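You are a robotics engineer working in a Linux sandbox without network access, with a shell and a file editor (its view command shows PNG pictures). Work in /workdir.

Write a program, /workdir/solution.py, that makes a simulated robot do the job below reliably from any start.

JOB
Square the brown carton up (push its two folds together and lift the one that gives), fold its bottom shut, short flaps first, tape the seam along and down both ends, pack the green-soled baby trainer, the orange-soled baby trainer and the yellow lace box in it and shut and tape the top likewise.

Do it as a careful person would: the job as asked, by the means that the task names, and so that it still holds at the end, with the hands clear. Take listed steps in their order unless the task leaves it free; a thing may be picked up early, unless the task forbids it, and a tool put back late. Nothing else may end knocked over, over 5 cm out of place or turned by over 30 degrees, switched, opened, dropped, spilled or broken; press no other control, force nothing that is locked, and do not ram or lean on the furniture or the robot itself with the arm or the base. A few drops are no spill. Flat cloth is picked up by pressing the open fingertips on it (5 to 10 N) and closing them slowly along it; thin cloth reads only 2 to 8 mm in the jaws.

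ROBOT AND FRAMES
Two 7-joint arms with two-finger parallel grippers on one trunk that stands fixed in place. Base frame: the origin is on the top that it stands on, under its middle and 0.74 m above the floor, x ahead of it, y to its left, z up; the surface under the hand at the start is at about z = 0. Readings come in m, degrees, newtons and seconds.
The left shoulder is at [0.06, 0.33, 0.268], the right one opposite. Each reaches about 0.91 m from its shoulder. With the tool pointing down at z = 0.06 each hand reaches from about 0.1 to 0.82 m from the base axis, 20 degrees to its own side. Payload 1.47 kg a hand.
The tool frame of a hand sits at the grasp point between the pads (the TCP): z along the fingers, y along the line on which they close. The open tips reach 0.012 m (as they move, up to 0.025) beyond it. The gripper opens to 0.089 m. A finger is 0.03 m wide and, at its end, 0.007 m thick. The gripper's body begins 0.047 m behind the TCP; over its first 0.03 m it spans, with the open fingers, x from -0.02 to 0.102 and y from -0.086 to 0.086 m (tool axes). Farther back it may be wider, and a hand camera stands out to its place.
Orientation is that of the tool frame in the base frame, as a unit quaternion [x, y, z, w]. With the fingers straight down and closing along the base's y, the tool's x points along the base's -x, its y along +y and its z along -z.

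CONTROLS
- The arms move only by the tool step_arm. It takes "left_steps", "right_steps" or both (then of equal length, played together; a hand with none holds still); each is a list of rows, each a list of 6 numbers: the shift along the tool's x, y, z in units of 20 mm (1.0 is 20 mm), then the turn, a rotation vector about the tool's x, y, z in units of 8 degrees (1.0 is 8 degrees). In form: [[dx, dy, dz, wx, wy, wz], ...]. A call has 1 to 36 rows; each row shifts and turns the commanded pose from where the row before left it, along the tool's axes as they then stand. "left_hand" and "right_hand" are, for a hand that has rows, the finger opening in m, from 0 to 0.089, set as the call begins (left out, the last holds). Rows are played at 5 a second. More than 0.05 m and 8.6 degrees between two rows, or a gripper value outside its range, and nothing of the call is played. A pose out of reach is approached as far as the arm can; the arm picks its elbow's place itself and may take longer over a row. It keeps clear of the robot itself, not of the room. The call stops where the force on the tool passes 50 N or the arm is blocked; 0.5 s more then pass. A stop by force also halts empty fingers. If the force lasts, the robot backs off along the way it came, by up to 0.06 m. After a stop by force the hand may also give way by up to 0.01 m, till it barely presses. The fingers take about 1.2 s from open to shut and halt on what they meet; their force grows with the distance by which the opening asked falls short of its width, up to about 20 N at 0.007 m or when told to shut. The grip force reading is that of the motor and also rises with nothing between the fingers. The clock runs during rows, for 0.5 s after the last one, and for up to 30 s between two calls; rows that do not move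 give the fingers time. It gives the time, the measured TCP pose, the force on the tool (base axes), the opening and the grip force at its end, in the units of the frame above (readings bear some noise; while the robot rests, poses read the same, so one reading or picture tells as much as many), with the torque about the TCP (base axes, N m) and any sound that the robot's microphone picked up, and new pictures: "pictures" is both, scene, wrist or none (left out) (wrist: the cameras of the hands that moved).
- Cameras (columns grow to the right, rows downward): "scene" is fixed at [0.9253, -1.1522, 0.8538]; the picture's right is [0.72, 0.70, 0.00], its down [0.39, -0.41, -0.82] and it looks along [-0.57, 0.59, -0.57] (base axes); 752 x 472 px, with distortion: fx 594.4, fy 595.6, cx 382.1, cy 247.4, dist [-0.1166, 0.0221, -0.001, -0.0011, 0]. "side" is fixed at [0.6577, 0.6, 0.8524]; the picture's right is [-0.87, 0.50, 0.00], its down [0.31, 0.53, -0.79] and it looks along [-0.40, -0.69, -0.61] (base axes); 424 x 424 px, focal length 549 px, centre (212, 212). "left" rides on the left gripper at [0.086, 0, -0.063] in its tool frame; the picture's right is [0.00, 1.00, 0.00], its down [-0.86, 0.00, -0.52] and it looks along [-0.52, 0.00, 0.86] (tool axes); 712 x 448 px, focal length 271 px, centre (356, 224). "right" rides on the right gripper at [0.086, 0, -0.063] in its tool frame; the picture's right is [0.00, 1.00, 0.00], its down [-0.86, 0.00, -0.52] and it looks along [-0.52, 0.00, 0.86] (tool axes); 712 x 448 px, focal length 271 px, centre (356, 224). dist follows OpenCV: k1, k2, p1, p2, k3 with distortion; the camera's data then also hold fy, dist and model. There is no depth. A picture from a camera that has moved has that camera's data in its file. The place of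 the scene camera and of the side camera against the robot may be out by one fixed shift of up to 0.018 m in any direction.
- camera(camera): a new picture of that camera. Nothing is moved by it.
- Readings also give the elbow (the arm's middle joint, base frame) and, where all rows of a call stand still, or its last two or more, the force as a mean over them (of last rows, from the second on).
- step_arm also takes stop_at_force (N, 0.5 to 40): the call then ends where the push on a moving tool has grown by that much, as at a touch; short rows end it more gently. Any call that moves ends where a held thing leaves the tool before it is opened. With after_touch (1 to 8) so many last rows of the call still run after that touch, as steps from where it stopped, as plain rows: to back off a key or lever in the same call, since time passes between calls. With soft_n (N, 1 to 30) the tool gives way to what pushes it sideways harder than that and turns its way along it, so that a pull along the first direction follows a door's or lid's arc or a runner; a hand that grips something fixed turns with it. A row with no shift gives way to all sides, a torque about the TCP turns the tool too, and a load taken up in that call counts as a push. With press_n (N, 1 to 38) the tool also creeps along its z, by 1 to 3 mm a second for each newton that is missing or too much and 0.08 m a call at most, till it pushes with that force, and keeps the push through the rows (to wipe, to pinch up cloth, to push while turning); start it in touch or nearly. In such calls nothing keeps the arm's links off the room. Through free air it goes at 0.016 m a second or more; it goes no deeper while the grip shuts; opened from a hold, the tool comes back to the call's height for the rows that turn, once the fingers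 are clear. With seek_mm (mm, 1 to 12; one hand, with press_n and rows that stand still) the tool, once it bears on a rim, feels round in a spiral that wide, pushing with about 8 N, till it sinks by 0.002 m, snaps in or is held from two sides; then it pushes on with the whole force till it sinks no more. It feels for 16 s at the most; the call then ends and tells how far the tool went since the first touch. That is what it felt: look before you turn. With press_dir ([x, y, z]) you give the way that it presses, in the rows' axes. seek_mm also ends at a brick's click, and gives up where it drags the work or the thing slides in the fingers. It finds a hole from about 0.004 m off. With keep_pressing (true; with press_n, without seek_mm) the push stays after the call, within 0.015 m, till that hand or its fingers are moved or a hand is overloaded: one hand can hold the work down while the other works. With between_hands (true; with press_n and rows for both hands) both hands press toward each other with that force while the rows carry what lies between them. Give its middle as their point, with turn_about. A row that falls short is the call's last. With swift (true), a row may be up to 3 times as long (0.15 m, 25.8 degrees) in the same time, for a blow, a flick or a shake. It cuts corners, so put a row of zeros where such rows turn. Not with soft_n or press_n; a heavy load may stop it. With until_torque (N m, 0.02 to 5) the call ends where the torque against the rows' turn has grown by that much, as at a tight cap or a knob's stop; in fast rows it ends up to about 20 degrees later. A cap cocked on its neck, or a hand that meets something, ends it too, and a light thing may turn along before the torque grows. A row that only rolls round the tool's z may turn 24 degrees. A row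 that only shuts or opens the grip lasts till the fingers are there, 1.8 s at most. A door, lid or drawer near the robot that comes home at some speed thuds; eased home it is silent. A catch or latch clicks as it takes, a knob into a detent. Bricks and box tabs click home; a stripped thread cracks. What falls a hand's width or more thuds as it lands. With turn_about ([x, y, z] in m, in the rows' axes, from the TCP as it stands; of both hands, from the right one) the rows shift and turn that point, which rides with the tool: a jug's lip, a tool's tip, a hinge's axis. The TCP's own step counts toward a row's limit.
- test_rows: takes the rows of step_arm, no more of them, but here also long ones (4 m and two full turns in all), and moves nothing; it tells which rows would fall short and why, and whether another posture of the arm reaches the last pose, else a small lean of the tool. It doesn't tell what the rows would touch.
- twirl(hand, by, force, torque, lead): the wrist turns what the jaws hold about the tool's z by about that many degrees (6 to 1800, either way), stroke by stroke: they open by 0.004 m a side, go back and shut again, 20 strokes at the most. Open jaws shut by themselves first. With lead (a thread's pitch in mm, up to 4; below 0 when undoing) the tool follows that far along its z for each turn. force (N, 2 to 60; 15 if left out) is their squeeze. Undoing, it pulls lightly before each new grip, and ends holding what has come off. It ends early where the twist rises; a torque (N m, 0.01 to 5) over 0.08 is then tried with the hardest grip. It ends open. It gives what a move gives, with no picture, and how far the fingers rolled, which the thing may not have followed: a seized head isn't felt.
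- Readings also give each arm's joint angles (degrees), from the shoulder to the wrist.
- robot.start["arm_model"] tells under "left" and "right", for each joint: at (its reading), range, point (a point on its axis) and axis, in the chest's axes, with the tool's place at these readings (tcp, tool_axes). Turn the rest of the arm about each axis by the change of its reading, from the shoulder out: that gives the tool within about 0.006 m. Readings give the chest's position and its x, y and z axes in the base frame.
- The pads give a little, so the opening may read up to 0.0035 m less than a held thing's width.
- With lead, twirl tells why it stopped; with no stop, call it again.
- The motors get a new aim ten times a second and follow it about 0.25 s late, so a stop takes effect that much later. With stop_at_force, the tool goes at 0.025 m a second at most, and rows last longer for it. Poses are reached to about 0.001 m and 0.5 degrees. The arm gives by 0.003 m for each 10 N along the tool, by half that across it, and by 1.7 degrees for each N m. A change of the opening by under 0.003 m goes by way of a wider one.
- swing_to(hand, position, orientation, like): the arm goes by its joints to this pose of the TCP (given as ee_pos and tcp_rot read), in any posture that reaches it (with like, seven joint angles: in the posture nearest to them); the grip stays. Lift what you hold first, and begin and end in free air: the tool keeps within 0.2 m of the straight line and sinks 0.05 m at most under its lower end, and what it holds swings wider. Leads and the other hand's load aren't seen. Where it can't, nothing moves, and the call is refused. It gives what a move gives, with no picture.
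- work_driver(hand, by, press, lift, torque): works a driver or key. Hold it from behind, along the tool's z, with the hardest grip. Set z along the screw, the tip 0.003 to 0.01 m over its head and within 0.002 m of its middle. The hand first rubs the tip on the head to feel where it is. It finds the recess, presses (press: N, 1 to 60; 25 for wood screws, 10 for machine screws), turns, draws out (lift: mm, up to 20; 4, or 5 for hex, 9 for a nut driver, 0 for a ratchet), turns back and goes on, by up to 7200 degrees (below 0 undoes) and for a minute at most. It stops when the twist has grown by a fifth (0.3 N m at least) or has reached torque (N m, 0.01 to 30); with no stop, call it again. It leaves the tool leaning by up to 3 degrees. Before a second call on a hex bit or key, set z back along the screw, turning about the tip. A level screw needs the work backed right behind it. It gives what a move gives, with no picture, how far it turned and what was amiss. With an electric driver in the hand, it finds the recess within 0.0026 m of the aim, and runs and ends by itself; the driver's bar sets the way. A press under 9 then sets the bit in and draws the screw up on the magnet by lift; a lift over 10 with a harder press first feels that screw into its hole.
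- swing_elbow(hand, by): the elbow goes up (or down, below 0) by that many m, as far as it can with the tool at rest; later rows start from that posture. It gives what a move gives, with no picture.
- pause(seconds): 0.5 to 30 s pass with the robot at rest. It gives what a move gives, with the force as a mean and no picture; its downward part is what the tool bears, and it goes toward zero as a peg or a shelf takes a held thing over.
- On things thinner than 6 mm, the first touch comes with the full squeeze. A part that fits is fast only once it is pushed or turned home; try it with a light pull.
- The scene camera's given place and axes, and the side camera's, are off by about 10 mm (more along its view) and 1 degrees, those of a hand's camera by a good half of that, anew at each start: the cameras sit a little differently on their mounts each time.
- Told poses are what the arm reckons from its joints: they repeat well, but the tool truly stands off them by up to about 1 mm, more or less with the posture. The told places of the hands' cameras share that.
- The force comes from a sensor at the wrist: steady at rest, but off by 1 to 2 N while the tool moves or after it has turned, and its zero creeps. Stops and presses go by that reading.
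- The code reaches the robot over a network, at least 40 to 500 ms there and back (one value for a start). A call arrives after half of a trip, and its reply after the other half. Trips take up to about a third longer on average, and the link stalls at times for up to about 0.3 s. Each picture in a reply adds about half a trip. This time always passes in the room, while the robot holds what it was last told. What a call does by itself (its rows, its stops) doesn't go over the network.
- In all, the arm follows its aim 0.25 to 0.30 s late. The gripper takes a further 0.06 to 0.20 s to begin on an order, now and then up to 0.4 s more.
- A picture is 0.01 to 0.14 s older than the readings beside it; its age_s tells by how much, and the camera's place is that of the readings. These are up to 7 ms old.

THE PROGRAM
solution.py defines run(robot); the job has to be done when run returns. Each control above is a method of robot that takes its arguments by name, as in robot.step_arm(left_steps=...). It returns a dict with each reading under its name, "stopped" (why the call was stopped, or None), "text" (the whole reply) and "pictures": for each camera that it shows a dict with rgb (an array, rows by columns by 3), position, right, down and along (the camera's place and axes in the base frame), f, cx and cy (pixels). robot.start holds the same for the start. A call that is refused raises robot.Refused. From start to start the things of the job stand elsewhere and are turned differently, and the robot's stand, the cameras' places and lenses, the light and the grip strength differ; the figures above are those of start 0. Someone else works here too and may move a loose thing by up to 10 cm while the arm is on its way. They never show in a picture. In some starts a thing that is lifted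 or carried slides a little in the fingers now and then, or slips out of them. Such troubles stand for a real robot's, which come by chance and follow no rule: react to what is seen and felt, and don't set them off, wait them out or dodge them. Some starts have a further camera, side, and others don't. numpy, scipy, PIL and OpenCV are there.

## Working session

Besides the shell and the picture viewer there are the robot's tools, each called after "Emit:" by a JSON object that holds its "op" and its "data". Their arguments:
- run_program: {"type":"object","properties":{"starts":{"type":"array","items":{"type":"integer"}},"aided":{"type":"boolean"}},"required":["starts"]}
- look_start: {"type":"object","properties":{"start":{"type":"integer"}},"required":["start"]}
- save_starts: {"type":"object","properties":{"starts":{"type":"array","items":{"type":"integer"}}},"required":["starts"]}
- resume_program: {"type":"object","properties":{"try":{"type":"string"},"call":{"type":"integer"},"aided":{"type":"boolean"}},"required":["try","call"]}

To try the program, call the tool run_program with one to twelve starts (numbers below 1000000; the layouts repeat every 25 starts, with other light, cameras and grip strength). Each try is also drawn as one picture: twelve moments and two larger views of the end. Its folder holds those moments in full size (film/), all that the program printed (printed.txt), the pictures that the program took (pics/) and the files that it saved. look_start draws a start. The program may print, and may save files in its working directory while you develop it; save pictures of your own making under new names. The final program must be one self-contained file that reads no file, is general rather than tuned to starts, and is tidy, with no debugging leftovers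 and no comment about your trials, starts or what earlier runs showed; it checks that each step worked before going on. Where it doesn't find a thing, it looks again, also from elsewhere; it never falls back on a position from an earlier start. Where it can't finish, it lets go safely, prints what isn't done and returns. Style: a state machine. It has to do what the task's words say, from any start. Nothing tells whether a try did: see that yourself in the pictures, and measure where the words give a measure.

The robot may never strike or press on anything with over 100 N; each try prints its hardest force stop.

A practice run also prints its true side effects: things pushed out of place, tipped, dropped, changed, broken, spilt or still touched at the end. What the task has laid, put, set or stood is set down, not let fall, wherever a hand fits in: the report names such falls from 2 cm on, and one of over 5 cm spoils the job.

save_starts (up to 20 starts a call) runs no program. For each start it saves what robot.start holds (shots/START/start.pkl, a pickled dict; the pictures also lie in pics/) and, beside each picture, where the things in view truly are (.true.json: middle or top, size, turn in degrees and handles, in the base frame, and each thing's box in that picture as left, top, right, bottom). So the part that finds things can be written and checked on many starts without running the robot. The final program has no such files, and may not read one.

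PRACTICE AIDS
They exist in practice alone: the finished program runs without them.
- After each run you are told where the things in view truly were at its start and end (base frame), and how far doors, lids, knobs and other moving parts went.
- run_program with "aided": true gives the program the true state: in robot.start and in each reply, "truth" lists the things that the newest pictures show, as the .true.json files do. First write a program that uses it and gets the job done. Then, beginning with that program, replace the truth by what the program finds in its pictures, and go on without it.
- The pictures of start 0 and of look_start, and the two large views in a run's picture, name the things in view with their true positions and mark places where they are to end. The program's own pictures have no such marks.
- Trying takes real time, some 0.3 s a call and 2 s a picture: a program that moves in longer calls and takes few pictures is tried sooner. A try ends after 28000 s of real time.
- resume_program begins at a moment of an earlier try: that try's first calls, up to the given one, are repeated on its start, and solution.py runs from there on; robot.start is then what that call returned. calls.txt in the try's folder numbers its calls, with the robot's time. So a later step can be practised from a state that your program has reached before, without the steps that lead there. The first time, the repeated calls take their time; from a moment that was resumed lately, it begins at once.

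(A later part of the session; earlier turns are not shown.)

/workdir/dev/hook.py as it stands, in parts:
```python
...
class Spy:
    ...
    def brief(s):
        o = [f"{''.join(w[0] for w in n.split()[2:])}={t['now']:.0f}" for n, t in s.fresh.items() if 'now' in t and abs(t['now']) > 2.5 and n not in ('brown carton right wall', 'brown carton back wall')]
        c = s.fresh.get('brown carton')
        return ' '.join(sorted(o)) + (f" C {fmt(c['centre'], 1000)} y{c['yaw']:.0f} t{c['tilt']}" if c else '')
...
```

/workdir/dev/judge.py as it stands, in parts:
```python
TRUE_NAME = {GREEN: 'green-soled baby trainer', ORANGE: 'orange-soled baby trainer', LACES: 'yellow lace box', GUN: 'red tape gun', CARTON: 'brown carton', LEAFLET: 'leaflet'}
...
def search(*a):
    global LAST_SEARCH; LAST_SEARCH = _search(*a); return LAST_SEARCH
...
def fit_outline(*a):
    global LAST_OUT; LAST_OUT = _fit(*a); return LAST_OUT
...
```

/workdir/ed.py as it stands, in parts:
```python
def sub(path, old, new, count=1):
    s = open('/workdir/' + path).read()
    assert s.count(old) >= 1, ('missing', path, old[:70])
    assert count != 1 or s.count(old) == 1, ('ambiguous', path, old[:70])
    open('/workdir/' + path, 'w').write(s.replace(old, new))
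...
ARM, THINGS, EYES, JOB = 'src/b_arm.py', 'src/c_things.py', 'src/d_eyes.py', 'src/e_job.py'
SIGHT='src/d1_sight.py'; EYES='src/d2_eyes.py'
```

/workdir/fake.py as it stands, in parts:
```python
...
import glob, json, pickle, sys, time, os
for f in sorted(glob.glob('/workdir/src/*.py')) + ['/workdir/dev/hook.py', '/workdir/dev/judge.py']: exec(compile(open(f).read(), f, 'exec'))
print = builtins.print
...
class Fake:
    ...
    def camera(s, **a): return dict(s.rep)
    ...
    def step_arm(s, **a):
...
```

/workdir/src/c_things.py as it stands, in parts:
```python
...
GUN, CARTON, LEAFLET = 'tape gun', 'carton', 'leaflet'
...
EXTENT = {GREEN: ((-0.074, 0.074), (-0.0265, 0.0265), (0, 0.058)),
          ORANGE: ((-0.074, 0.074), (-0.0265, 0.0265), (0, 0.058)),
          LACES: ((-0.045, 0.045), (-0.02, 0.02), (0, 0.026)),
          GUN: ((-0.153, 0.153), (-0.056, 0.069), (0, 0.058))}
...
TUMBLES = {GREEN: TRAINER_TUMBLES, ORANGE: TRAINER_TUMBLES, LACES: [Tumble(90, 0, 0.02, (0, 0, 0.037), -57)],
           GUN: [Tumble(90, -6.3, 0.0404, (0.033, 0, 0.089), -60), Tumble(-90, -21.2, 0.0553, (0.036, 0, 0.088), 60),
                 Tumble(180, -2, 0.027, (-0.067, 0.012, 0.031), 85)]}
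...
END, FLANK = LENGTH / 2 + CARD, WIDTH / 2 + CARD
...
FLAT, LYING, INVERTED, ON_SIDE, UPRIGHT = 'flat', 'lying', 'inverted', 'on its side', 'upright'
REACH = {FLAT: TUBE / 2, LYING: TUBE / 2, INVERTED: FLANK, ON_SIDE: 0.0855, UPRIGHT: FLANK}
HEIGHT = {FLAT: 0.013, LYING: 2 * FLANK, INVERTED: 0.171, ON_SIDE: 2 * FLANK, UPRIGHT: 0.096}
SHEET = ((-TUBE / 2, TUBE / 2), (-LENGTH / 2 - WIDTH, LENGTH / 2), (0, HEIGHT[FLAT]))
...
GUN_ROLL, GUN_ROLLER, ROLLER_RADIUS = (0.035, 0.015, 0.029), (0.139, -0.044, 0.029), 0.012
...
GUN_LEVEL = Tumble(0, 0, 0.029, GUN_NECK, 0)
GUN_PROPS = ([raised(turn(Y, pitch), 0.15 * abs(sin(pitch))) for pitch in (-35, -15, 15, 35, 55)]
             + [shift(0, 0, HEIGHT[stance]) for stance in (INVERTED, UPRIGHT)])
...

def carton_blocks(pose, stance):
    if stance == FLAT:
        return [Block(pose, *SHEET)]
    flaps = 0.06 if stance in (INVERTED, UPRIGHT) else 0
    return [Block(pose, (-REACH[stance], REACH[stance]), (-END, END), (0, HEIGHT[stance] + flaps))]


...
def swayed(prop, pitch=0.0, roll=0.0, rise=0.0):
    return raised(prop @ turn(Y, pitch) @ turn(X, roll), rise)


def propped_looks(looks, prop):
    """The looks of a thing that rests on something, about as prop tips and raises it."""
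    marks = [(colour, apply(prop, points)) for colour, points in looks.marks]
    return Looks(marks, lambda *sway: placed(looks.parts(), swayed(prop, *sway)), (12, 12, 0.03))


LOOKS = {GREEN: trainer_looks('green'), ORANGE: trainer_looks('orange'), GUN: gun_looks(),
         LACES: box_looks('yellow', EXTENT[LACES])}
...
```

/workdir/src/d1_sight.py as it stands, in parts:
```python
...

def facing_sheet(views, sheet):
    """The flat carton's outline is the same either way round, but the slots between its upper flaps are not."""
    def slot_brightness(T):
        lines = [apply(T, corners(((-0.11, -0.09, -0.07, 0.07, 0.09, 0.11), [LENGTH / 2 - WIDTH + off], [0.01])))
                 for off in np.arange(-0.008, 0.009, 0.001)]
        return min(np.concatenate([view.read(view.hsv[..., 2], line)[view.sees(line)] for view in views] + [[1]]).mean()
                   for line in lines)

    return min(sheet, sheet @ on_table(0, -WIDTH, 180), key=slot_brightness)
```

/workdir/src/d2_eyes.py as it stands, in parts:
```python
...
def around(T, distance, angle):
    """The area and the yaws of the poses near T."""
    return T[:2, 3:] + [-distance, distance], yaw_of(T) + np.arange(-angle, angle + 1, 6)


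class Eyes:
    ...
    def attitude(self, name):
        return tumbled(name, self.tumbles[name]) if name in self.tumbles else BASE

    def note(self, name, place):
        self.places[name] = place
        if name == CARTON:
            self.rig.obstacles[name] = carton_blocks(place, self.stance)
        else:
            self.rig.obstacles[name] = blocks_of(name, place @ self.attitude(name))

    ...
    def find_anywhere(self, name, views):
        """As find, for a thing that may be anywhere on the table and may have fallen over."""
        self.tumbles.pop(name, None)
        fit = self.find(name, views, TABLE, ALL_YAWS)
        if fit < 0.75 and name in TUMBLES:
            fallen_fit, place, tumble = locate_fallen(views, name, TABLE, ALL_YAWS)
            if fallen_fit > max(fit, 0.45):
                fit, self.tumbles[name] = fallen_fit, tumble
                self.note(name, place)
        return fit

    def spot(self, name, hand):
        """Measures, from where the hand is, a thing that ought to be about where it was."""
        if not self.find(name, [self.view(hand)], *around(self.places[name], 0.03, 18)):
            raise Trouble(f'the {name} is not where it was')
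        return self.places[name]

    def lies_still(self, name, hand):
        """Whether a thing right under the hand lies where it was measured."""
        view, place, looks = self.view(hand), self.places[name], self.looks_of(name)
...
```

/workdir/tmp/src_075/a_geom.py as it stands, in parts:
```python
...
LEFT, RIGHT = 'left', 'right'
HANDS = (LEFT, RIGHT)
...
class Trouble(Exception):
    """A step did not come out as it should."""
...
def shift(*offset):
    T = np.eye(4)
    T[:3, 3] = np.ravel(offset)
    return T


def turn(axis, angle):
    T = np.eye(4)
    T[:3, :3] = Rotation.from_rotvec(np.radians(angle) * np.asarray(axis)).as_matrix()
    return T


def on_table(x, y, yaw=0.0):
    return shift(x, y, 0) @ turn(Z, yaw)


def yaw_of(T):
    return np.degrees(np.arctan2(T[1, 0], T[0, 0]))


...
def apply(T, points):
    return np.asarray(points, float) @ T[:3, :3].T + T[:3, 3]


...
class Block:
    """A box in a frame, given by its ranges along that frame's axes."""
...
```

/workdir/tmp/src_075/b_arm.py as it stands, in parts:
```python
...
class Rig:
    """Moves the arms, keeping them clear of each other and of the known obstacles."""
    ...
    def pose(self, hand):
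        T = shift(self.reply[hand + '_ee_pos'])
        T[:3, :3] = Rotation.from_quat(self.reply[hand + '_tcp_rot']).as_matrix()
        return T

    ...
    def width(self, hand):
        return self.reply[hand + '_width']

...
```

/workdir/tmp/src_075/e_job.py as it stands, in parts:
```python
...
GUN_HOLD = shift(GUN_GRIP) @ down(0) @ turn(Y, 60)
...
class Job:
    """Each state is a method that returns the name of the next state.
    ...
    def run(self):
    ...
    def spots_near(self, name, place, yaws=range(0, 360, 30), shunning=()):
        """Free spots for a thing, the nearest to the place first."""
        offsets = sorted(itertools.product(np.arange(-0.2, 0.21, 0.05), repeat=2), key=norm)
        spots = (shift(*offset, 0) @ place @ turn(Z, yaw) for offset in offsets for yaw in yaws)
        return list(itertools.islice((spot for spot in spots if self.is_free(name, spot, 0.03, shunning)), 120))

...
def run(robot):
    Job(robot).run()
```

```bash
cd /workdir && cat dev/judge.py; echo -----; cat vis.py; echo ----; cat runs/075_start105/printed.txt | head -40; sed -n 515,535p runs/075_start105/calls.txt | cut -c1-200
```

```text
TRUE_NAME = {GREEN: 'green-soled baby trainer', ORANGE: 'orange-soled baby trainer', LACES: 'yellow lace box', GUN: 'red tape gun', CARTON: 'brown carton', LEAFLET: 'leaflet'}
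def true_place(name, shape='flat'):
    t = SPY.truth[TRUE_NAME[name]]; T = on_table(*t['centre'][:2], t['yaw'])
    if name == CARTON and shape not in (FLAT, LYING):
        a = np.array(t['centre']); b = np.array(SPY.truth['brown carton back wall']['centre']); c = (a + b) / 2
        d = np.array(SPY.truth['brown carton left wall']['centre']) - SPY.truth['brown carton right wall']['centre']
        return on_table(c[0], c[1], np.degrees(np.arctan2(d[1], d[0])) - 90) @ shift(-0.0355 * (shape == ON_SIDE), 0, 0)
    if name in (GREEN, ORANGE, CARTON): return T @ turn(Z, 90)
    if name == LEAFLET: return T @ turn(Z, 90) @ shift(-0.0965, 0, 0)
    return T
def verr(name, T, stance=FLAT):
    try: E = inv(true_place(name, stance)) @ T
    except KeyError: return 0, 0, 0
    return E[0, 3] * 1000, E[1, 3] * 1000, wrap(yaw_of(E), 180 if name == LACES else 360)
_search, _locate, _find, _survey, _inc = search, locate, Eyes.find, Eyes.survey, Eyes.in_carton
def search(*a):
    global LAST_SEARCH; LAST_SEARCH = _search(*a); return LAST_SEARCH
def locate(*a):
    global LAST_FIT; LAST_FIT = _locate(*a); return LAST_FIT
def keep(tag, views, **more):
    import zlib
    pickle.dump(dict(views=[dict(hand=v.hand, n=v.n, clear=np.packbits(v.clear)) for v in views], mounts=JOB.eyes.mounts, greys=JOB.eyes.greys, truth=SPY.truth, stance=JOB.eyes.stance, flaps=JOB.eyes.flaps, places=dict(JOB.eyes.places), state=JOB.state, **more), open(f'see_{SPY.n:04d}_{tag[:5].strip()}.pkl', 'wb'))
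_view = Eyes.view; PICS = 0
def view(self, hand):
    global PICS, LAST_VIEW; LAST_VIEW = v = _view(self, hand); PICS += 1; v.n = PICS; return v
def find(self, name, views, area, yaws):
    keep(name, views, name=name, area=area, yaws=yaws)
    ok = _find(self, name, views, area, yaws); e = verr(name, self.places[name], self.stance) if ok else (0, 0, 0)
    odd = not ok or LAST_FIT[0] < .6 or norm(np.subtract(e[:2], (2, -5) if name == GUN else 0)) > 4.5 and SPY.truth or abs(e[2]) > 3
    log('    SEE' if odd else '    see', name[:6], self.stance if name == CARTON else '', *([fmt(self.places[name][:2, 3], 1000), f'{yaw_of(self.places[name]):.0f}'] if ok else ['NO']), f'n{len(LAST_SEARCH)} q{LAST_FIT[0]:.2f} e', fmt(e), fmt(LAST_FIT[2] * ([57] + [1] * 4)[:len(LAST_FIT[2])]) if ok else '', SPY.brief() if name == CARTON and VERBOSE > 1 else '')
    return ok
def survey(self, names):
    try: return _survey(self, names)
    finally: log('    see leaflet', fmt(verr(LEAFLET, self.places[LEAFLET])) if LEAFLET in self.places else None)
def in_carton(self, name, fallen=False):
    ok = _inc(self, name, fallen); keep('i' + name, [LAST_VIEW], name=name); t = SPY.truth.get(TRUE_NAME[name], {})
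    log('    see' if ok else '    SEE', 'inside', name[:6], ok, f'n{len(LAST_SEARCH)}', fmt(apply(inv(self.places[CARTON]), t.get('centre', (0, 0, 0))), 1000), t.get('tilt')); return ok or LENIENT
LENIENT = False
Eyes.view, Eyes.find, Eyes.survey, Eyes.in_carton = view, find, survey, in_carton


_fit = fit_outline
def fit_outline(*a):
    global LAST_OUT; LAST_OUT = _fit(*a); return LAST_OUT
_still, _inh = Eyes.lies_still, Eyes.in_hand
def lies_still(self, name, hand):
    ok = _still(self, name, hand); keep('s' + name, [LAST_VIEW], name=name); e = verr(name, self.places[name]); truly = norm(e[:2]) < 12; d = gap(LAST_OUT[1], self.places[name])
    log('    see' if ok and truly else '    SEE', 'still', name[:6], ok, f'q{LAST_OUT[0]:.2f} d{d[0] * 1000:.0f} a{d[1]:.0f} e', fmt(e)); return truly if LENIENT and SPY.truth else ok
def in_hand(self, name, hand, hold):
    h = _inh(self, name, hand, hold); T = self.rig.pose(hand) @ inv(hold if h is None else h); t = SPY.fresh.get(TRUE_NAME[name]); keep('h' + name, [LAST_VIEW], name=name, T=T, hold=hold if h is None else h)
    e = apply(inv(T), t['centre']) - (-.002, .005, .029) if t else np.zeros(3); D = GUN_HOLD @ inv(hold if h is None else h)
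    log('    HELD' if norm(e) > .006 or h is None else '    held', f'q{LAST_OUT[0]:.2f} pivot {rotation_vector(D)[1]:.1f} roller', fmt(apply(D, GUN_ROLLER) - GUN_ROLLER, 1000), 'e', fmt(e, 1000), f'w{self.rig.width(hand) * 1000:.1f}'); return h
Eyes.lies_still, Eyes.in_hand = lies_still, in_hand
_check = Job.check_hold
def check_hold(self):
    tag = traceback.extract_stack()[-2].name; name, hand, hold = self.held
    if tag != 'take_hold' and name != GUN and SPY.truth and 'NoView' not in globals():
        self.eyes.view(hand); t = SPY.fresh.get(TRUE_NAME[name]); e = apply(hold @ inv(self.rig.pose(hand)), t['centre']) - (0, 0, EXTENT[name][2][1] / 2) if t else np.ones(3)
        log('    HELD' if norm(e) > .008 else '    held', name[:5], tag, fmt(e, 1000), f'w{self.rig.width(hand) * 1000:.1f}')
    _check(self)
Job.check_hold = check_hold
_roll = Job.roll_on
def roll_on(self, way, normal, push, *a):
    hand = RIGHT
    rec = []; take = self.rig.take_in
    def t(rep): take(rep); rec.append((self.rig.force(hand) @ normal, ''.join(l for l in rep['text'].split('\n') if l.startswith('heard'))))
    self.rig.take_in = t
    try: return _roll(self, way, normal, push, *a)
    finally:
        del self.rig.take_in; log('    roll', self.eyes.stance[:3], self.state[5:10], push, ':', *[f'{f - rec[0][0]:.1f}' + '*' * h.count('rip') + 'S' * h.count('snap') for f, h in rec[1:]])
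Job.roll_on = roll_on
_any = Eyes.find_anywhere
def find_anywhere(self, name, views):
    ok = _any(self, name, views); t = SPY.truth.get(TRUE_NAME[name])
    if name in self.tumbles or t and t['tilt'] > 20 and name != CARTON: log('    SEE fallen', name[:6], self.tumbles.get(name, [None])[0], f'q{ok:.2f}', fmt(self.places[name][:2, 3], 1000), f'{yaw_of(self.places[name]):.0f}', t and (fmt(t['centre'], 1000), t['yaw'], t['tilt']))
    return ok
Eyes.find_anywhere = find_anywhere
-----
# offline vision helpers: from vis import *
import glob, json, pickle, sys, time, os, builtins
for f in sorted(glob.glob('/workdir/src/*.py')): exec(compile(open(f).read(), f, 'exec'))
np.set_printoptions(precision=3, suppress=True, linewidth=200)
TRUE_NAME = {GREEN: 'green-soled baby trainer', ORANGE: 'orange-soled baby trainer', LACES: 'yellow lace box', GUN: 'red tape gun', CARTON: 'brown carton', LEAFLET: 'leaflet'}
def pic(p):
    c = {k: (np.array(v) if isinstance(v, list) else v) for k, v in json.load(open(p[:-4] + '.json')).items()}
    c['rgb'] = cv2.imread(p)[:, :, ::-1].copy(); return c
def truths(s):
    o = {}
    for f in glob.glob(f'/workdir/shots/{s % 25}/pics/*.true.json'):
        for t in json.load(open(f))['things']: o[t['name']] = t
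    return o
def tplace(tr, name):
    t = tr[TRUE_NAME.get(name, name)]; T = on_table(*t['centre'][:2], t['yaw'])
    return T @ turn(Z, 90) if name in (GREEN, ORANGE, CARTON) else T @ turn(Z, 90) @ shift(-0.0965, 0, 0) if name == LEAFLET else T
def pproj(c, P):
    d = np.asarray(P) - c['position']; z = np.maximum(d @ c['along'], 1e-3); return np.stack([c['cx'] + c['f'] * (d @ c['right']) / z, c['cy'] + c['f'] * (d @ c['down']) / z], -1) - .5
def fmt(v, k=1, n=0): return ','.join(f'{x * k:.{n}f}' for x in v)
def tile(ims, cols, out='/workdir/tmp/m.png', scale=1):
    ims = [cv2.resize(i, None, fx=scale, fy=scale, interpolation=cv2.INTER_AREA if scale < 1 else cv2.INTER_CUBIC) for i in ims]
    ims += [ims[0] * 0] * (-len(ims) % cols); cv2.imwrite(out, np.vstack([np.hstack(ims[i:i + cols]) for i in range(0, len(ims), cols)])[:, :, ::-1])
def ortho(c, T, xr, yr, res):
    x, y = np.meshgrid(np.arange(*xr, res), np.arange(yr[1], yr[0], -res)); uv = pproj(c, apply(T, np.stack([x, y, 0 * x], -1))).astype(np.float32)
    return cv2.remap(c['rgb'], uv[..., 0], uv[..., 1], cv2.INTER_CUBIC)
HC = shift(0.086, 0, -0.063) @ turn(Y, -31.16) @ turn(Z, 90)
def view(p, mounts=None, grey=None, width=OPEN):
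    c = pic(p); h = LEFT if 'left' in p else RIGHT; T = shift(c['position']); T[:3, :3] = np.column_stack([c[a] for a in ('right', 'down', 'along')])
    fb = finger_balls(width); balls = np.vstack([np.c_[apply(T @ inv(HC), fb[:, :3]), fb[:, 3]]] + [np.array(chain(0, r, (x, y, .03), (x, y, z)))[:, 1:] for x, y, z, r in ((.06, .33, .3, .055), (.06, -.33, .3, .055), (0, 0, .7, .018))])
    return View(h, c, balls, mounts[h] if mounts else BASE, np.full(3, 160.) if grey is None else grey[h])
def grey_of(views):
    px = np.vstack([cv2.blur(v.rgb, (5, 5))[v.clear][::7] for v in views]).astype(float) + 1; g = np.full(3, 160.)
    for lim in (1.4, 1.12, 1.08): r = px / g; g = np.median(px[(r.max(1) < lim * r.min(1)) & (r.min(1) > 0.55)], 0)
    return g
def err(T, R): E = inv(R) @ T; return f'{fmt(E[:2, 3], 1000, 1)} {yaw_of(E):.1f}'
def draw(v, parts, colour):
    im = v.rgb.copy(); im[~v.clear] //= 2; e = v.edge_distance(colour); im[np.abs(e) < .5] = (0, 0, 255)
    for u in v.pixels(v.outline(parts) @ np.vstack(parts)): cv2.circle(im, tuple(int(round(k)) for k in u), 1, (0, 255, 255), -1)
    return im
def survey_of(s):
    vs=[view(f) for f in sorted(glob.glob(f'/workdir/runs/034_start{s}/pics/*t.png'))]; pairs=match_features(vs); M=calibrate(pairs); G={h:grey_of([v for v in vs if v.hand==h]) for h in HANDS}
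    for v in vs: v.adjust(M[v.hand],G[v.hand])
    return vs, json.load(open(f'/workdir/runs/034_start{s}/truth.json')), pairs, M, G
def calib(run):
    fs=[f for f in sorted(glob.glob(f'/workdir/runs/{run}/pics/*t.png'))][:10]; vs=[view(f) for f in fs]; pairs=match_features(vs); M=calibrate(pairs); G={h:table_grey([v for v in vs if v.hand==h]) for h in HANDS}
    for v in vs: v.adjust(M[v.hand],G[v.hand])
    return vs,pairs,M,G
def seen(f):
    """views and record of one see_*.pkl"""
    m = pickle.load(open(f, 'rb')); fs = [p for p in sorted(glob.glob(os.path.dirname(f) + '/pics/*t.png'), key=lambda p: (len(os.path.basename(p).split('_')[0]), p)) if '/000_' not in p]; vs = []
    for r in m['views']:
        v = View(r['hand'], pic(fs[r['n'] - 1]), np.zeros((0, 4)), m['mounts'][r['hand']], m['greys'][r['hand']]); v.clear = np.unpackbits(r['clear']).reshape(v.clear.shape) > 0; vs.append(v)
    return vs, m
def crop(im, v, T, w=300, h=220):
    u = v.pixels(T[:3, 3] + .03 * Z); return cv2.getRectSubPix(im, (w, h), (float(u[0]), float(u[1])))
----
hold_flaps: the right arm was stopped on its way
take_gun: the tape gun is not where it was
take_gun: the tape gun is not where it was
take_gun: a move of the right hand was cut short
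take_gun: the tape gun is not where it was
take_gun: the tape gun is not where it was
take_gun: a move of the right hand was cut short
take_gun: a move of the right hand was cut short
survey: the tape gun is nowhere to be seen
take_gun: a move of the right hand was cut short
Not done: shut and tape its top
515 1067.3 s step_arm
516 1069.8 s swing_to
517 1072.3 s swing_to
518 1074.5 s swing_to
519 1076.7 s swing_to
520 1078.0 s swing_to
521 1078.3 s test_rows
522 1079.9 s step_arm
523 1085.9 s step_arm
524 1089.5 s step_arm
525 1092.6 s swing_to
526 1095.7 s swing_to
527 1097.3 s swing_to
528 1099.7 s step_arm
529 1100.0 s camera
530 1100.3 s camera
531 1102.0 s swing_to
532 1103.0 s swing_to
533 1103.2 s camera
534 1103.6 s camera
535 1106.3 s step_arm
```

```bash
cd /workdir && cat ed.py && python3 - <<'EOF'
from ed import *
sub(SIGHT, '''def facing_sheet(''', '''def locate_propped(views, area, yaws):
    """Where the gun rests on something: (how well it fits, pose, tumble)."""
    options = []
    for tumble, prop in itertools.product((GUN_LEVEL, *TUMBLES[GUN]), GUN_PROPS):
        looks = propped_looks(LOOKS[GUN, tumble], prop)
        for start in search(views, looks.marks, area, yaws)[:1]:
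            fit, place, sway = fit_outline(views, looks, start)
            options.append((fit, place @ swayed(prop, *sway), tumble))
    return max(options, key=lambda option: option[0], default=(0, None, None))


def facing_sheet(''')
sub(EYES, '''                fit, self.tumbles[name] = fallen_fit, tumble
                self.note(name, place)
        return fit
''', '''                fit, self.tumbles[name] = fallen_fit, tumble
                self.note(name, place)
        if fit < 0.65 and name == GUN and self.stance != FLAT:
            for view in views:
                view.screens = carton_blocks(self.places[CARTON], self.stance, 0)
            propped_fit, place, tumble = locate_propped(views, *around(self.places[CARTON], 0.28, 180))
            if propped_fit > max(fit + 0.1, 0.5):
                fit, self.tumbles[name] = propped_fit, tumble
                self.note(name, place)
                self.rig.obstacles[CARTON] = views[0].screens
        return fit
''')
sub(THINGS, '''def carton_blocks(pose, stance):
    if stance == FLAT:
        return [Block(pose, *SHEET)]
    flaps = 0.06 if stance in (INVERTED, UPRIGHT) else 0
    return [Block(pose, (-REACH[stance], REACH[stance]), (-END, END), (0, HEIGHT[stance] + flaps))]
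''', '''def carton_blocks(pose, stance, flap_room=0.06):
    if stance == FLAT:
        return [Block(pose, *SHEET)]
    height = HEIGHT[stance] + flap_room * (stance in (INVERTED, UPRIGHT))
    return [Block(pose, (-REACH[stance], REACH[stance]), (-END, END), (0, height))]
''')
sub(JOB, '''        spots = (shift(*offset, 0) @ place @ turn(Z, yaw) for offset in offsets for yaw in yaws)
''', '''        spots = (on_table(*place[:2, 3] + offset, yaw_of(place) + yaw) for offset in offsets for yaw in yaws)
''')
EOF
cat > dev/slips.py <<'EOF'
MAX_STEPS = 260; VERBOSE = 1
DROPS = collections.Counter(); DROP_AT = None; DROP_MAX = {INVERTED: 2, UPRIGHT: 2}
_th = Job.take_hold
def take_hold(self, name, hand, hold):
    global DROP_AT
    _th(self, name, hand, hold); DROP_AT = None
    if hold is GUN_HOLD and DROPS[self.eyes.stance] < DROP_MAX[self.eyes.stance]:
        last = DROPS[self.eyes.stance] == DROP_MAX[self.eyes.stance] - 1
        DROP_AT = RNG.uniform(0, 75) if last else RNG.uniform(0, 22); globals()['DROP_T0'] = None
Job.take_hold = take_hold
_ti = Rig.take_in
def take_in(self, reply):
    global DROP_AT, DROP_T0
    _ti(self, reply)
    if DROP_AT is None or not JOB.held or JOB.held[2] is not GUN_HOLD: return
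    if DROP_T0 is None and self.pose(RIGHT)[1, 3] > -0.33 and JOB.state != 'take_gun': DROP_T0 = SPY.t
    if DROP_T0 is not None and (SPY.t - DROP_T0 > DROP_AT or JOB.state == 'put_gun_down'):
        DROP_AT = None; DROPS[JOB.eyes.stance] += 1
        log('#### drop', JOB.eyes.stance, JOB.state, f'{SPY.t - DROP_T0:.0f}', 'roller', fmt(apply(inv(JOB.eyes.places[CARTON]) @ self.pose(RIGHT) @ inv(GUN_HOLD), GUN_ROLLER), 1000))
        for w in (0.05, 0): self.reply = self.robot.step_arm(right_steps=[[0] * 6] * 4, right_hand=w)
        for cam in ('scene', 'side'):
            try: cv2.imwrite(f'drop_{SPY.n:04d}_{cam}.jpg', self.robot.camera(camera=cam)['pictures'][cam]['rgb'][:, :, ::-1])
            except Exception: pass
        t = SPY.truth.get(TRUE_NAME[GUN]); log('#### fell', t and (fmt(t['centre'], 1000), t['yaw'], t['tilt']), SPY.brief(), f'w{self.width(RIGHT) * 1000:.0f}')
        self.aim.update({h: self.pose(h) for h in HANDS}); JOB.failures.clear(); JOB.visits.clear()
        raise Trouble('dropped')
Rig.take_in = take_in
def main(job):
    global RNG, TRIES
    TRIES = 3; RNG = np.random.default_rng(int(job.rig.robot.start['pictures']['left']['rgb'].sum()))
    job.state = START_AT or job.state; job.run()
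EOF
python3 - <<'EOF'
from ed import *
sub('/workdir/dev/judge.py', "fmt(self.places[name][:2, 3], 1000), f'{yaw_of(self.places[name]):.0f}', t and (fmt(t['centre'], 1000), t['yaw'], t['tilt']))\n    return ok", "fmt(apply(self.places[name] @ self.attitude(name), (0, 0, EXTENT[name][2][1] / 2)), 1000), f'{yaw_of(self.places[name]):.0f}', f'prop {np.degrees(np.arccos(min(self.places[name][2, 2], 1))):.0f} tilt {np.degrees(np.arccos((self.places[name] @ self.attitude(name))[2, 2])):.0f}', t and (fmt(t['centre'], 1000), t['yaw'], t['tilt']))\n    return ok")
EOF
grep -E "^== " runs/074_start0/log.txt 2>/dev/null | head -60 || true; ls -d runs/074*
```

```text
def sub(path, old, new, count=1):
    s = open('/workdir/' + path).read()
    assert s.count(old) >= 1, ('missing', path, old[:70])
    assert count != 1 or s.count(old) == 1, ('ambiguous', path, old[:70])
    open('/workdir/' + path, 'w').write(s.replace(old, new))
def method(path, text, after=None):
    """replace (or insert after a named def) the defs in text, by name and indentation"""
    import re
    s = open('/workdir/' + path).read(); text = text.strip('\n'); ind = len(text) - len(text.lstrip(' '))
    def span(name):
        m = list(re.finditer(r'^%sdef %s\(' % (' ' * ind, name), s, re.M))
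        if not m: return None
        assert len(m) == 1, name
        e = re.search(r'\n+(?= {0,%d}\S)|\n*\Z' % ind, s[m[0].end():]); return m[0].start(), m[0].end() + e.start()
    for part in re.split(r'\n+(?=%sdef )' % (' ' * ind), text):
        name = re.match(r' *def (\w+)', part)[1]; sp = span(name)
        if sp: s = s[:sp[0]] + part + s[sp[1]:]
        else: e = span(after)[1]; s = s[:e] + ('\n\n' if ind else '\n\n\n') + part + s[e:]
        after = name
    open('/workdir/' + path, 'w').write(s)
def drop(path, name, ind=4):
    import re
    s = open('/workdir/' + path).read(); m = re.search(r'^%sdef %s\(' % (' ' * ind, name), s, re.M)
    e = re.search(r'\n+(?= {0,%d}\S)|\n*\Z' % ind, s[m.end():]); open('/workdir/' + path, 'w').write(s[:m.start()].rstrip('\n') + s[m.end() + e.start():])
ARM, THINGS, EYES, JOB = 'src/b_arm.py', 'src/c_things.py', 'src/d_eyes.py', 'src/e_job.py'
SIGHT='src/d1_sight.py'; EYES='src/d2_eyes.py'
runs/074_start45
runs/074_start46
runs/074_start47
runs/074_start48
runs/074_start49
runs/074_start50
runs/074_start51
runs/074_start57
runs/074_start62
runs/074_start67
runs/074_start75
runs/074_start92Traceback (most recent call last):
  File "<stdin>", line 2, in <module>
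  File "/workdir/ed.py", line 2, in sub
    s = open('/workdir/' + path).read()
        ~~~~^^^^^^^^^^^^^^^^^^^^
FileNotFoundError: [Errno 2] No such file or directory: '/workdir//workdir/dev/judge.py'
```

```bash
cd /workdir && python3 - <<'EOF'
from ed import *
sub('dev/judge.py', "fmt(self.places[name][:2, 3], 1000), f'{yaw_of(self.places[name]):.0f}', t and (fmt(t['centre'], 1000), t['yaw'], t['tilt']))\n    return ok", "fmt(apply(self.places[name] @ self.attitude(name), (0, 0, EXTENT[name][2][1] / 2)), 1000), f'{yaw_of(self.places[name]):.0f}', f'prop {np.degrees(np.arccos(min(self.places[name][2, 2], 1))):.0f} tilt {np.degrees(np.arccos((self.places[name] @ self.attitude(name))[2, 2])):.0f}', t and (fmt(t['centre'], 1000), t['yaw'], t['tilt']))\n    return ok")
EOF
grep -E "^== " runs/074_start46/log.txt | cut -c4- | tr '\n' ';'; echo; df -h /workdir | tail -1
```

```text
survey t=0 call 0;clear_bench t=34 call 20;clear_bench t=92 call 47;back_off t=127 call 67;free_hands t=134 call 68;weigh_up t=134 call 68;survey t=134 call 68;clear_bench t=173 call 91;clear_bench t=223 call 114;clear_bench t=286 call 130;clear_bench t=337 call 153;lay_gun_ready t=337 call 153;ease_leaflet_back t=337 call 153;place_sheet t=337 call 153;place_sheet t=374 call 167;place_sheet t=402 call 179;square_up t=408 call 183;stand_up t=494 call 220;fold_short_flaps t=527 call 234;fold_long_flaps t=589 call 266;take_gun t=631 call 285;hold_flaps t=664 call 301;tape_first_end t=706 call 321;tape_seam t=737 call 336;tape_last_end t=782 call 353;put_gun_down t=817 call 370;check_seam t=836 call 378;lay_on_side t=849 call 384;set_upright t=879 call 397;pack t=910 call 410;tuck_in t=991 call 454;pack t=1006 call 460;tuck_in t=1066 call 490;pack t=1084 call 498;tuck_in t=1146 call 528;fold_short_flaps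 t=1146 call 528;pin_short_flaps t=1192 call 549;fold_last_flap t=1237 call 570;take_gun t=1273 call 586;hold_flaps t=1334 call 617;tape_first_end t=1370 call 633;tape_seam t=1404 call 650;tape_last_end t=1447 call 665;put_gun_down t=1479 call 680;check_seam t=1500 call 689;put_gun_back t=1516 call 697;
/dev/vda        252G  9.3G   72G  12% /
```

```bash
cd /workdir && ./mk judge slips
```

```text
(no output)
```

Emit:
{"op": "run_program", "data": {"starts": [52,53,54,55,56,58,59,60,61,63,64,65], "aided": true}}

```text
start 52: the program ran to its end; ended at 792 s after 392 calls; force stops 0; side effects: none; picture: runs/076_start52/film.png
truly, at the start (base frame, m): green-soled baby trainer middle [0.209, 0.188, 0.029], turned -75.0 degrees; brown carton inside top [0.149, -0.117, 0.079], turned -101.0 degrees; orange-soled baby trainer middle [0.213, 0.08, 0.029], turned -89.0 degrees; yellow lace box middle [0.021, 0.21, 0.013], turned 4.0 degrees; leaflet middle [0.464, -0.179, 0.133], turned -79.0 degrees; brown carton front top flap middle [0.27, -0.14, 0.002], turned to 0.0 degrees (shut 90.0, open 0.0); brown carton left top flap middle [0.273, -0.105, 0.008], turned to 0.0 degrees (shut 90.0, open 0.0); notebook middle [0.501, 0.295, 0.007], turned -10.0 degrees; brown carton back top flap middle [0.242, -0.287, 0.011], turned to 0.0 degrees (shut 90.0, open 0.0); brown carton left wall middle [0.194, -0.09, 0.008], turned to 2.0 degrees (shut 90.0, open 0.0); brown carton back wall middle [0.16, -0.271, 0.011], turned to 178.0 degrees (shut 90.0, open 0.0); brown carton left bottom flap middle [0.116, -0.075, 0.008], turned to 0.0 degrees (shut 90.0, open 0.0); brown carton front bottom flap middle [0.105, -0.108, 0.002], turned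 to 0.0 degrees (shut 90.0, open 0.0); brown carton back bottom flap middle [0.077, -0.256, 0.011], turned to 0.0 degrees (shut 90.0, open 0.0)
truly, at the end (base frame, m): brown carton middle [0.194, -0.085, 0.122], turned -84.0 degrees; green-soled baby trainer middle [0.307, 0.389, 0.029], turned 113.0 degrees; brown carton inside top [0.27, -0.077, 0.161], turned -84.0 degrees; orange-soled baby trainer middle [0.313, 0.336, 0.029], turned -65.0 degrees; yellow lace box middle [0.426, 0.115, 0.013], turned -10.0 degrees; brown carton left wall middle [0.259, 0.033, 0.122], turned to 88.9 degrees (shut 90.0, open 0.0); notebook middle [0.515, 0.327, 0.007], turned -14.0 degrees; brown carton left bottom flap middle [0.263, -0.005, 0.165], turned to 87.3 degrees (shut 90.0, open 0.0); red tape gun middle [0.124, 0.209, 0.029], turned -129.0 degrees; pen pot middle [0.501, -0.635, 0.049], turned -90.0 degrees
truly, parts that move: brown carton front top flap turns from 90 (shut) to 0 (open) degrees: 0 at the start, -1 to 1.4 on the way, -0.1 at the end; brown carton left top flap turns from 90 (shut) to 0 (open) degrees: 0 at the start, 0 to 0 on the way, -0 at the end; brown carton back top flap turns from 90 (shut) to 0 (open) degrees: 0 at the start, 0 to 1.8 on the way, 0.8 at the end; brown carton left wall turns from 90 (shut) to 0 (open) degrees: 2 at the start, 2 to 135 on the way, 88.9 at the end; brown carton back wall turns from 90 (shut) to 0 (open) degrees: 178 at the start, 45 to 178 on the way, 91.1 at the end; brown carton left bottom flap turns from 90 (shut) to 0 (open) degrees: 0 at the start, 0 to 151.7 on the way, 87.3 at the end; brown carton front bottom flap turns from 90 (shut) to 0 (open) degrees: 0 at the start, 0 to 84.2 on the way, 43.6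 at the end; brown carton back bottom flap turns from 90 (shut) to 0 (open) degrees: 0 at the start, 0 to 83.5 on the way, 41.4 at the end
hold_flaps: dropped
take_gun: there is no room for the tape gun
take_gun: there is no room for the tape gun
take_gun: there is no room for the tape gun
take_gun: there is no room for the tape gun
Not done: shut and tape its bottom, pack the lace box, pack the orange-soled trainer, pack the green-soled trainer, shut and tape its top

start 53: the program ran to its end; ended at 1022 s after 483 calls; force stops 0; side effects: none; picture: runs/076_start53/film.png
truly, at the start (base frame, m): brown carton middle [0.126, -0.095, 0.002], turned -90.0 degrees; green-soled baby trainer middle [0.179, 0.233, 0.029], turned -94.0 degrees; brown carton inside top [0.086, -0.095, 0.079], turned -90.0 degrees; orange-soled baby trainer middle [0.146, 0.099, 0.029], turned -170.0 degrees; yellow lace box middle [0.022, 0.17, 0.013], turned 8.0 degrees; leaflet middle [0.485, -0.17, 0.133], turned -90.0 degrees; notebook middle [0.501, 0.295, 0.007], turned -10.0 degrees; brown carton left top flap middle [0.206, -0.06, 0.008], turned to 0.0 degrees (shut 90.0, open 0.0); brown carton front top flap middle [0.21, -0.095, 0.002], turned to 0.0 degrees (shut 90.0, open 0.0); brown carton back top flap middle [0.21, -0.245, 0.011], turned to 0.0 degrees (shut 90.0, open 0.0); brown carton left wall middle [0.126, -0.06, 0.008], turned to 2.0 degrees (shut 90.0, open 0.0); brown carton right top flap middle [0.206, -0.28, 0.004], turned to -0.0 degrees (shut 90.0, open 0.0); brown carton back wall middle [0.126, -0.245, 0.011], turned to 178.0 degrees (shut 90.0, open 0.0)
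truly, at the end (base frame, m): brown carton middle [0.193, -0.029, 0.122], turned -87.0 degrees; green-soled baby trainer middle [0.323, 0.39, 0.029], turned 85.0 degrees; brown carton inside top [0.269, -0.025, 0.161], turned -87.0 degrees; orange-soled baby trainer middle [0.311, 0.296, 0.029], turned -112.0 degrees; yellow lace box middle [0.323, 0.154, 0.013], turned -158.0 degrees; red tape gun middle [0.255, 0.25, 0.027], turned -41.0 degrees; brown carton left wall middle [0.264, 0.086, 0.122], turned to 89.5 degrees (shut 90.0, open 0.0); brown carton left bottom flap middle [0.266, 0.048, 0.165], turned to 87.5 degrees (shut 90.0, open 0.0); notebook middle [0.501, 0.295, 0.007], turned -10.0 degrees; brown carton back bottom flap middle [0.316, -0.024, 0.19], turned to 53.0 degrees (shut 90.0, open 0.0); brown carton front bottom flap middle [0.223, -0.027, 0.19], turned to 53.1 degrees (shut 90.0, open 0.0); pen pot middle [0.501, -0.635, 0.049], turned -90.0 degrees; brown carton back wall middle [0.346, -0.022, 0.122], turned to 90.5 degrees (shut 90.0, open 0.0)
truly, parts that move: brown carton left top flap turns from 90 (shut) to 0 (open) degrees: 0 at the start, 0 to 0.2 on the way, 0.2 at the end; brown carton front top flap turns from 90 (shut) to 0 (open) degrees: 0 at the start, -0.6 to 1.2 on the way, 0.9 at the end; brown carton back top flap turns from 90 (shut) to 0 (open) degrees: 0 at the start, -0.2 to 4.1 on the way, 0.3 at the end; brown carton left wall turns from 90 (shut) to 0 (open) degrees: 2 at the start, 2 to 135 on the way, 89.5 at the end; brown carton right top flap turns from 90 (shut) to 0 (open) degrees: -0 at the start, -0.1 to -0 on the way, -0.1 at the end; brown carton back wall turns from 90 (shut) to 0 (open) degrees: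 178 at the start, 45 to 178 on the way, 90.5 at the end; brown carton right wall turns from 90 (shut) to 0 (open) degrees: 2 at the start, 2 to 135 on the way, 89.5 at the end; brown carton left bottom flap turns from 90 (shut) to 0 (open) degrees: 0 at the start, 0 to 152 on the way, 87.5 at the end
hold_flaps: dropped
put_upright: no hand gets at the tape gun
hold_flaps: dropped
put_upright: there is no room for the tape gun
put_upright: there is no room for the tape gun
put_upright: there is no room for the tape gun
put_upright: there is no room for the tape gun
Not done: shut and tape its bottom, pack the lace box, pack the orange-soled trainer, pack the green-soled trainer, shut and tape its top

start 54: the program ran to its end; ended at 1309 s after 595 calls; force stops 0; side effects: none; picture: runs/076_start54/film.png
truly, at the start (base frame, m): brown carton middle [0.154, -0.104, 0.002], turned -99.0 degrees; green-soled baby trainer middle [0.187, 0.161, 0.029], turned -84.0 degrees; brown carton inside top [0.115, -0.098, 0.079], turned -99.0 degrees; orange-soled baby trainer middle [0.252, 0.065, 0.029], turned 84.0 degrees; yellow lace box middle [0.024, 0.221, 0.013], turned 48.0 degrees; leaflet middle [0.477, -0.259, 0.133], turned -85.0 degrees; notebook middle [0.501, 0.295, 0.007], turned -10.0 degrees; brown carton left top flap middle [0.238, -0.081, 0.008], turned to 0.0 degrees (shut 90.0, open 0.0); brown carton front top flap middle [0.237, -0.117, 0.002], turned to 0.0 degrees (shut 90.0, open 0.0); brown carton back top flap middle [0.214, -0.265, 0.011], turned to 0.0 degrees (shut 90.0, open 0.0); brown carton left wall middle [0.159, -0.069, 0.008], turned to 2.0 degrees (shut 90.0, open 0.0); brown carton back wall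 middle [0.131, -0.252, 0.011], turned to 178.0 degrees (shut 90.0, open 0.0); brown carton left bottom flap middle [0.08, -0.057, 0.008], turned to 0.0 degrees (shut 90.0, open 0.0); brown carton front bottom flap middle [0.071, -0.091, 0.002], turned to 0.0 degrees (shut 90.0, open 0.0)
truly, at the end (base frame, m): brown carton middle [0.188, -0.03, 0.122], turned -84.0 degrees; green-soled baby trainer middle [0.311, 0.37, 0.029], turned 105.0 degrees; brown carton inside top [0.264, -0.021, 0.161], turned -84.0 degrees; orange-soled baby trainer middle [0.329, 0.301, 0.029], turned -75.0 degrees; yellow lace box middle [0.32, 0.243, 0.013], turned 11.0 degrees; brown carton left wall middle [0.252, 0.089, 0.122], turned to 89.1 degrees (shut 90.0, open 0.0); brown carton left bottom flap middle [0.256, 0.051, 0.165], turned to 87.6 degrees (shut 90.0, open 0.0); red tape gun middle [0.173, 0.268, 0.029], turned -86.0 degrees; notebook middle [0.501, 0.295, 0.007], turned -10.0 degrees; brown carton back bottom flap middle [0.313, -0.018, 0.193], turned to 48.0 degrees (shut 90.0, open 0.0); brown carton front bottom flap middle [0.217, -0.027, 0.192], turned to 49.9 degrees (shut 90.0, open 0.0); pen pot middle [0.501, -0.635, 0.049], turned -90.0 degrees; brown carton back wall middle [0.341, -0.015, 0.122], turned to 90.9 degrees (shut 90.0, open 0.0)
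truly, parts that move: brown carton left top flap turns from 90 (shut) to 0 (open) degrees: 0 at the start, -0.4 to 0.9 on the way, -0.4 at the end; brown carton front top flap turns from 90 (shut) to 0 (open) degrees: 0 at the start, -0.7 to 1 on the way, 0.8 at the end; brown carton back top flap turns from 90 (shut) to 0 (open) degrees: 0 at the start, -0.3 to 3.8 on the way, -0.3 at the end; brown carton left wall turns from 90 (shut) to 0 (open) degrees: 2 at the start, 2 to 135 on the way, 89.1 at the end; brown carton back wall turns from 90 (shut) to 0 (open) degrees: 178 at the start, 45 to 178 on the way, 90.9 at the end; brown carton left bottom flap turns from 90 (shut) to 0 (open) degrees: 0 at the start, 0 to 152.6 on the way, 87.6 at the end; brown carton front bottom flap turns from 90 (shut) to 0 (open) degrees: 0 at the start, 0 to 86 on the way, 49.9 at the end; brown carton back bottom flap turns from 90 (shut) to 0 (open) degrees: 0 at the start, 0 to 83.2 on the way, 48 at the end
clear_bench: the orange-soled trainer is not where it was
clear_bench: the right arm was stopped on its way
hold_flaps: dropped
take_gun: the tape gun is not where it was
hold_flaps: dropped
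take_gun: there is no room for the tape gun
take_gun: there is no room for the tape gun
take_gun: there is no room for the tape gun
take_gun: there is no room for the tape gun
Not done: shut and tape its bottom, pack the lace box, pack the orange-soled trainer, pack the green-soled trainer, shut and tape its top

start 55: the program ran to its end; ended at 1278 s after 607 calls; force stops 0; side effects: none; picture: runs/076_start55/film.png
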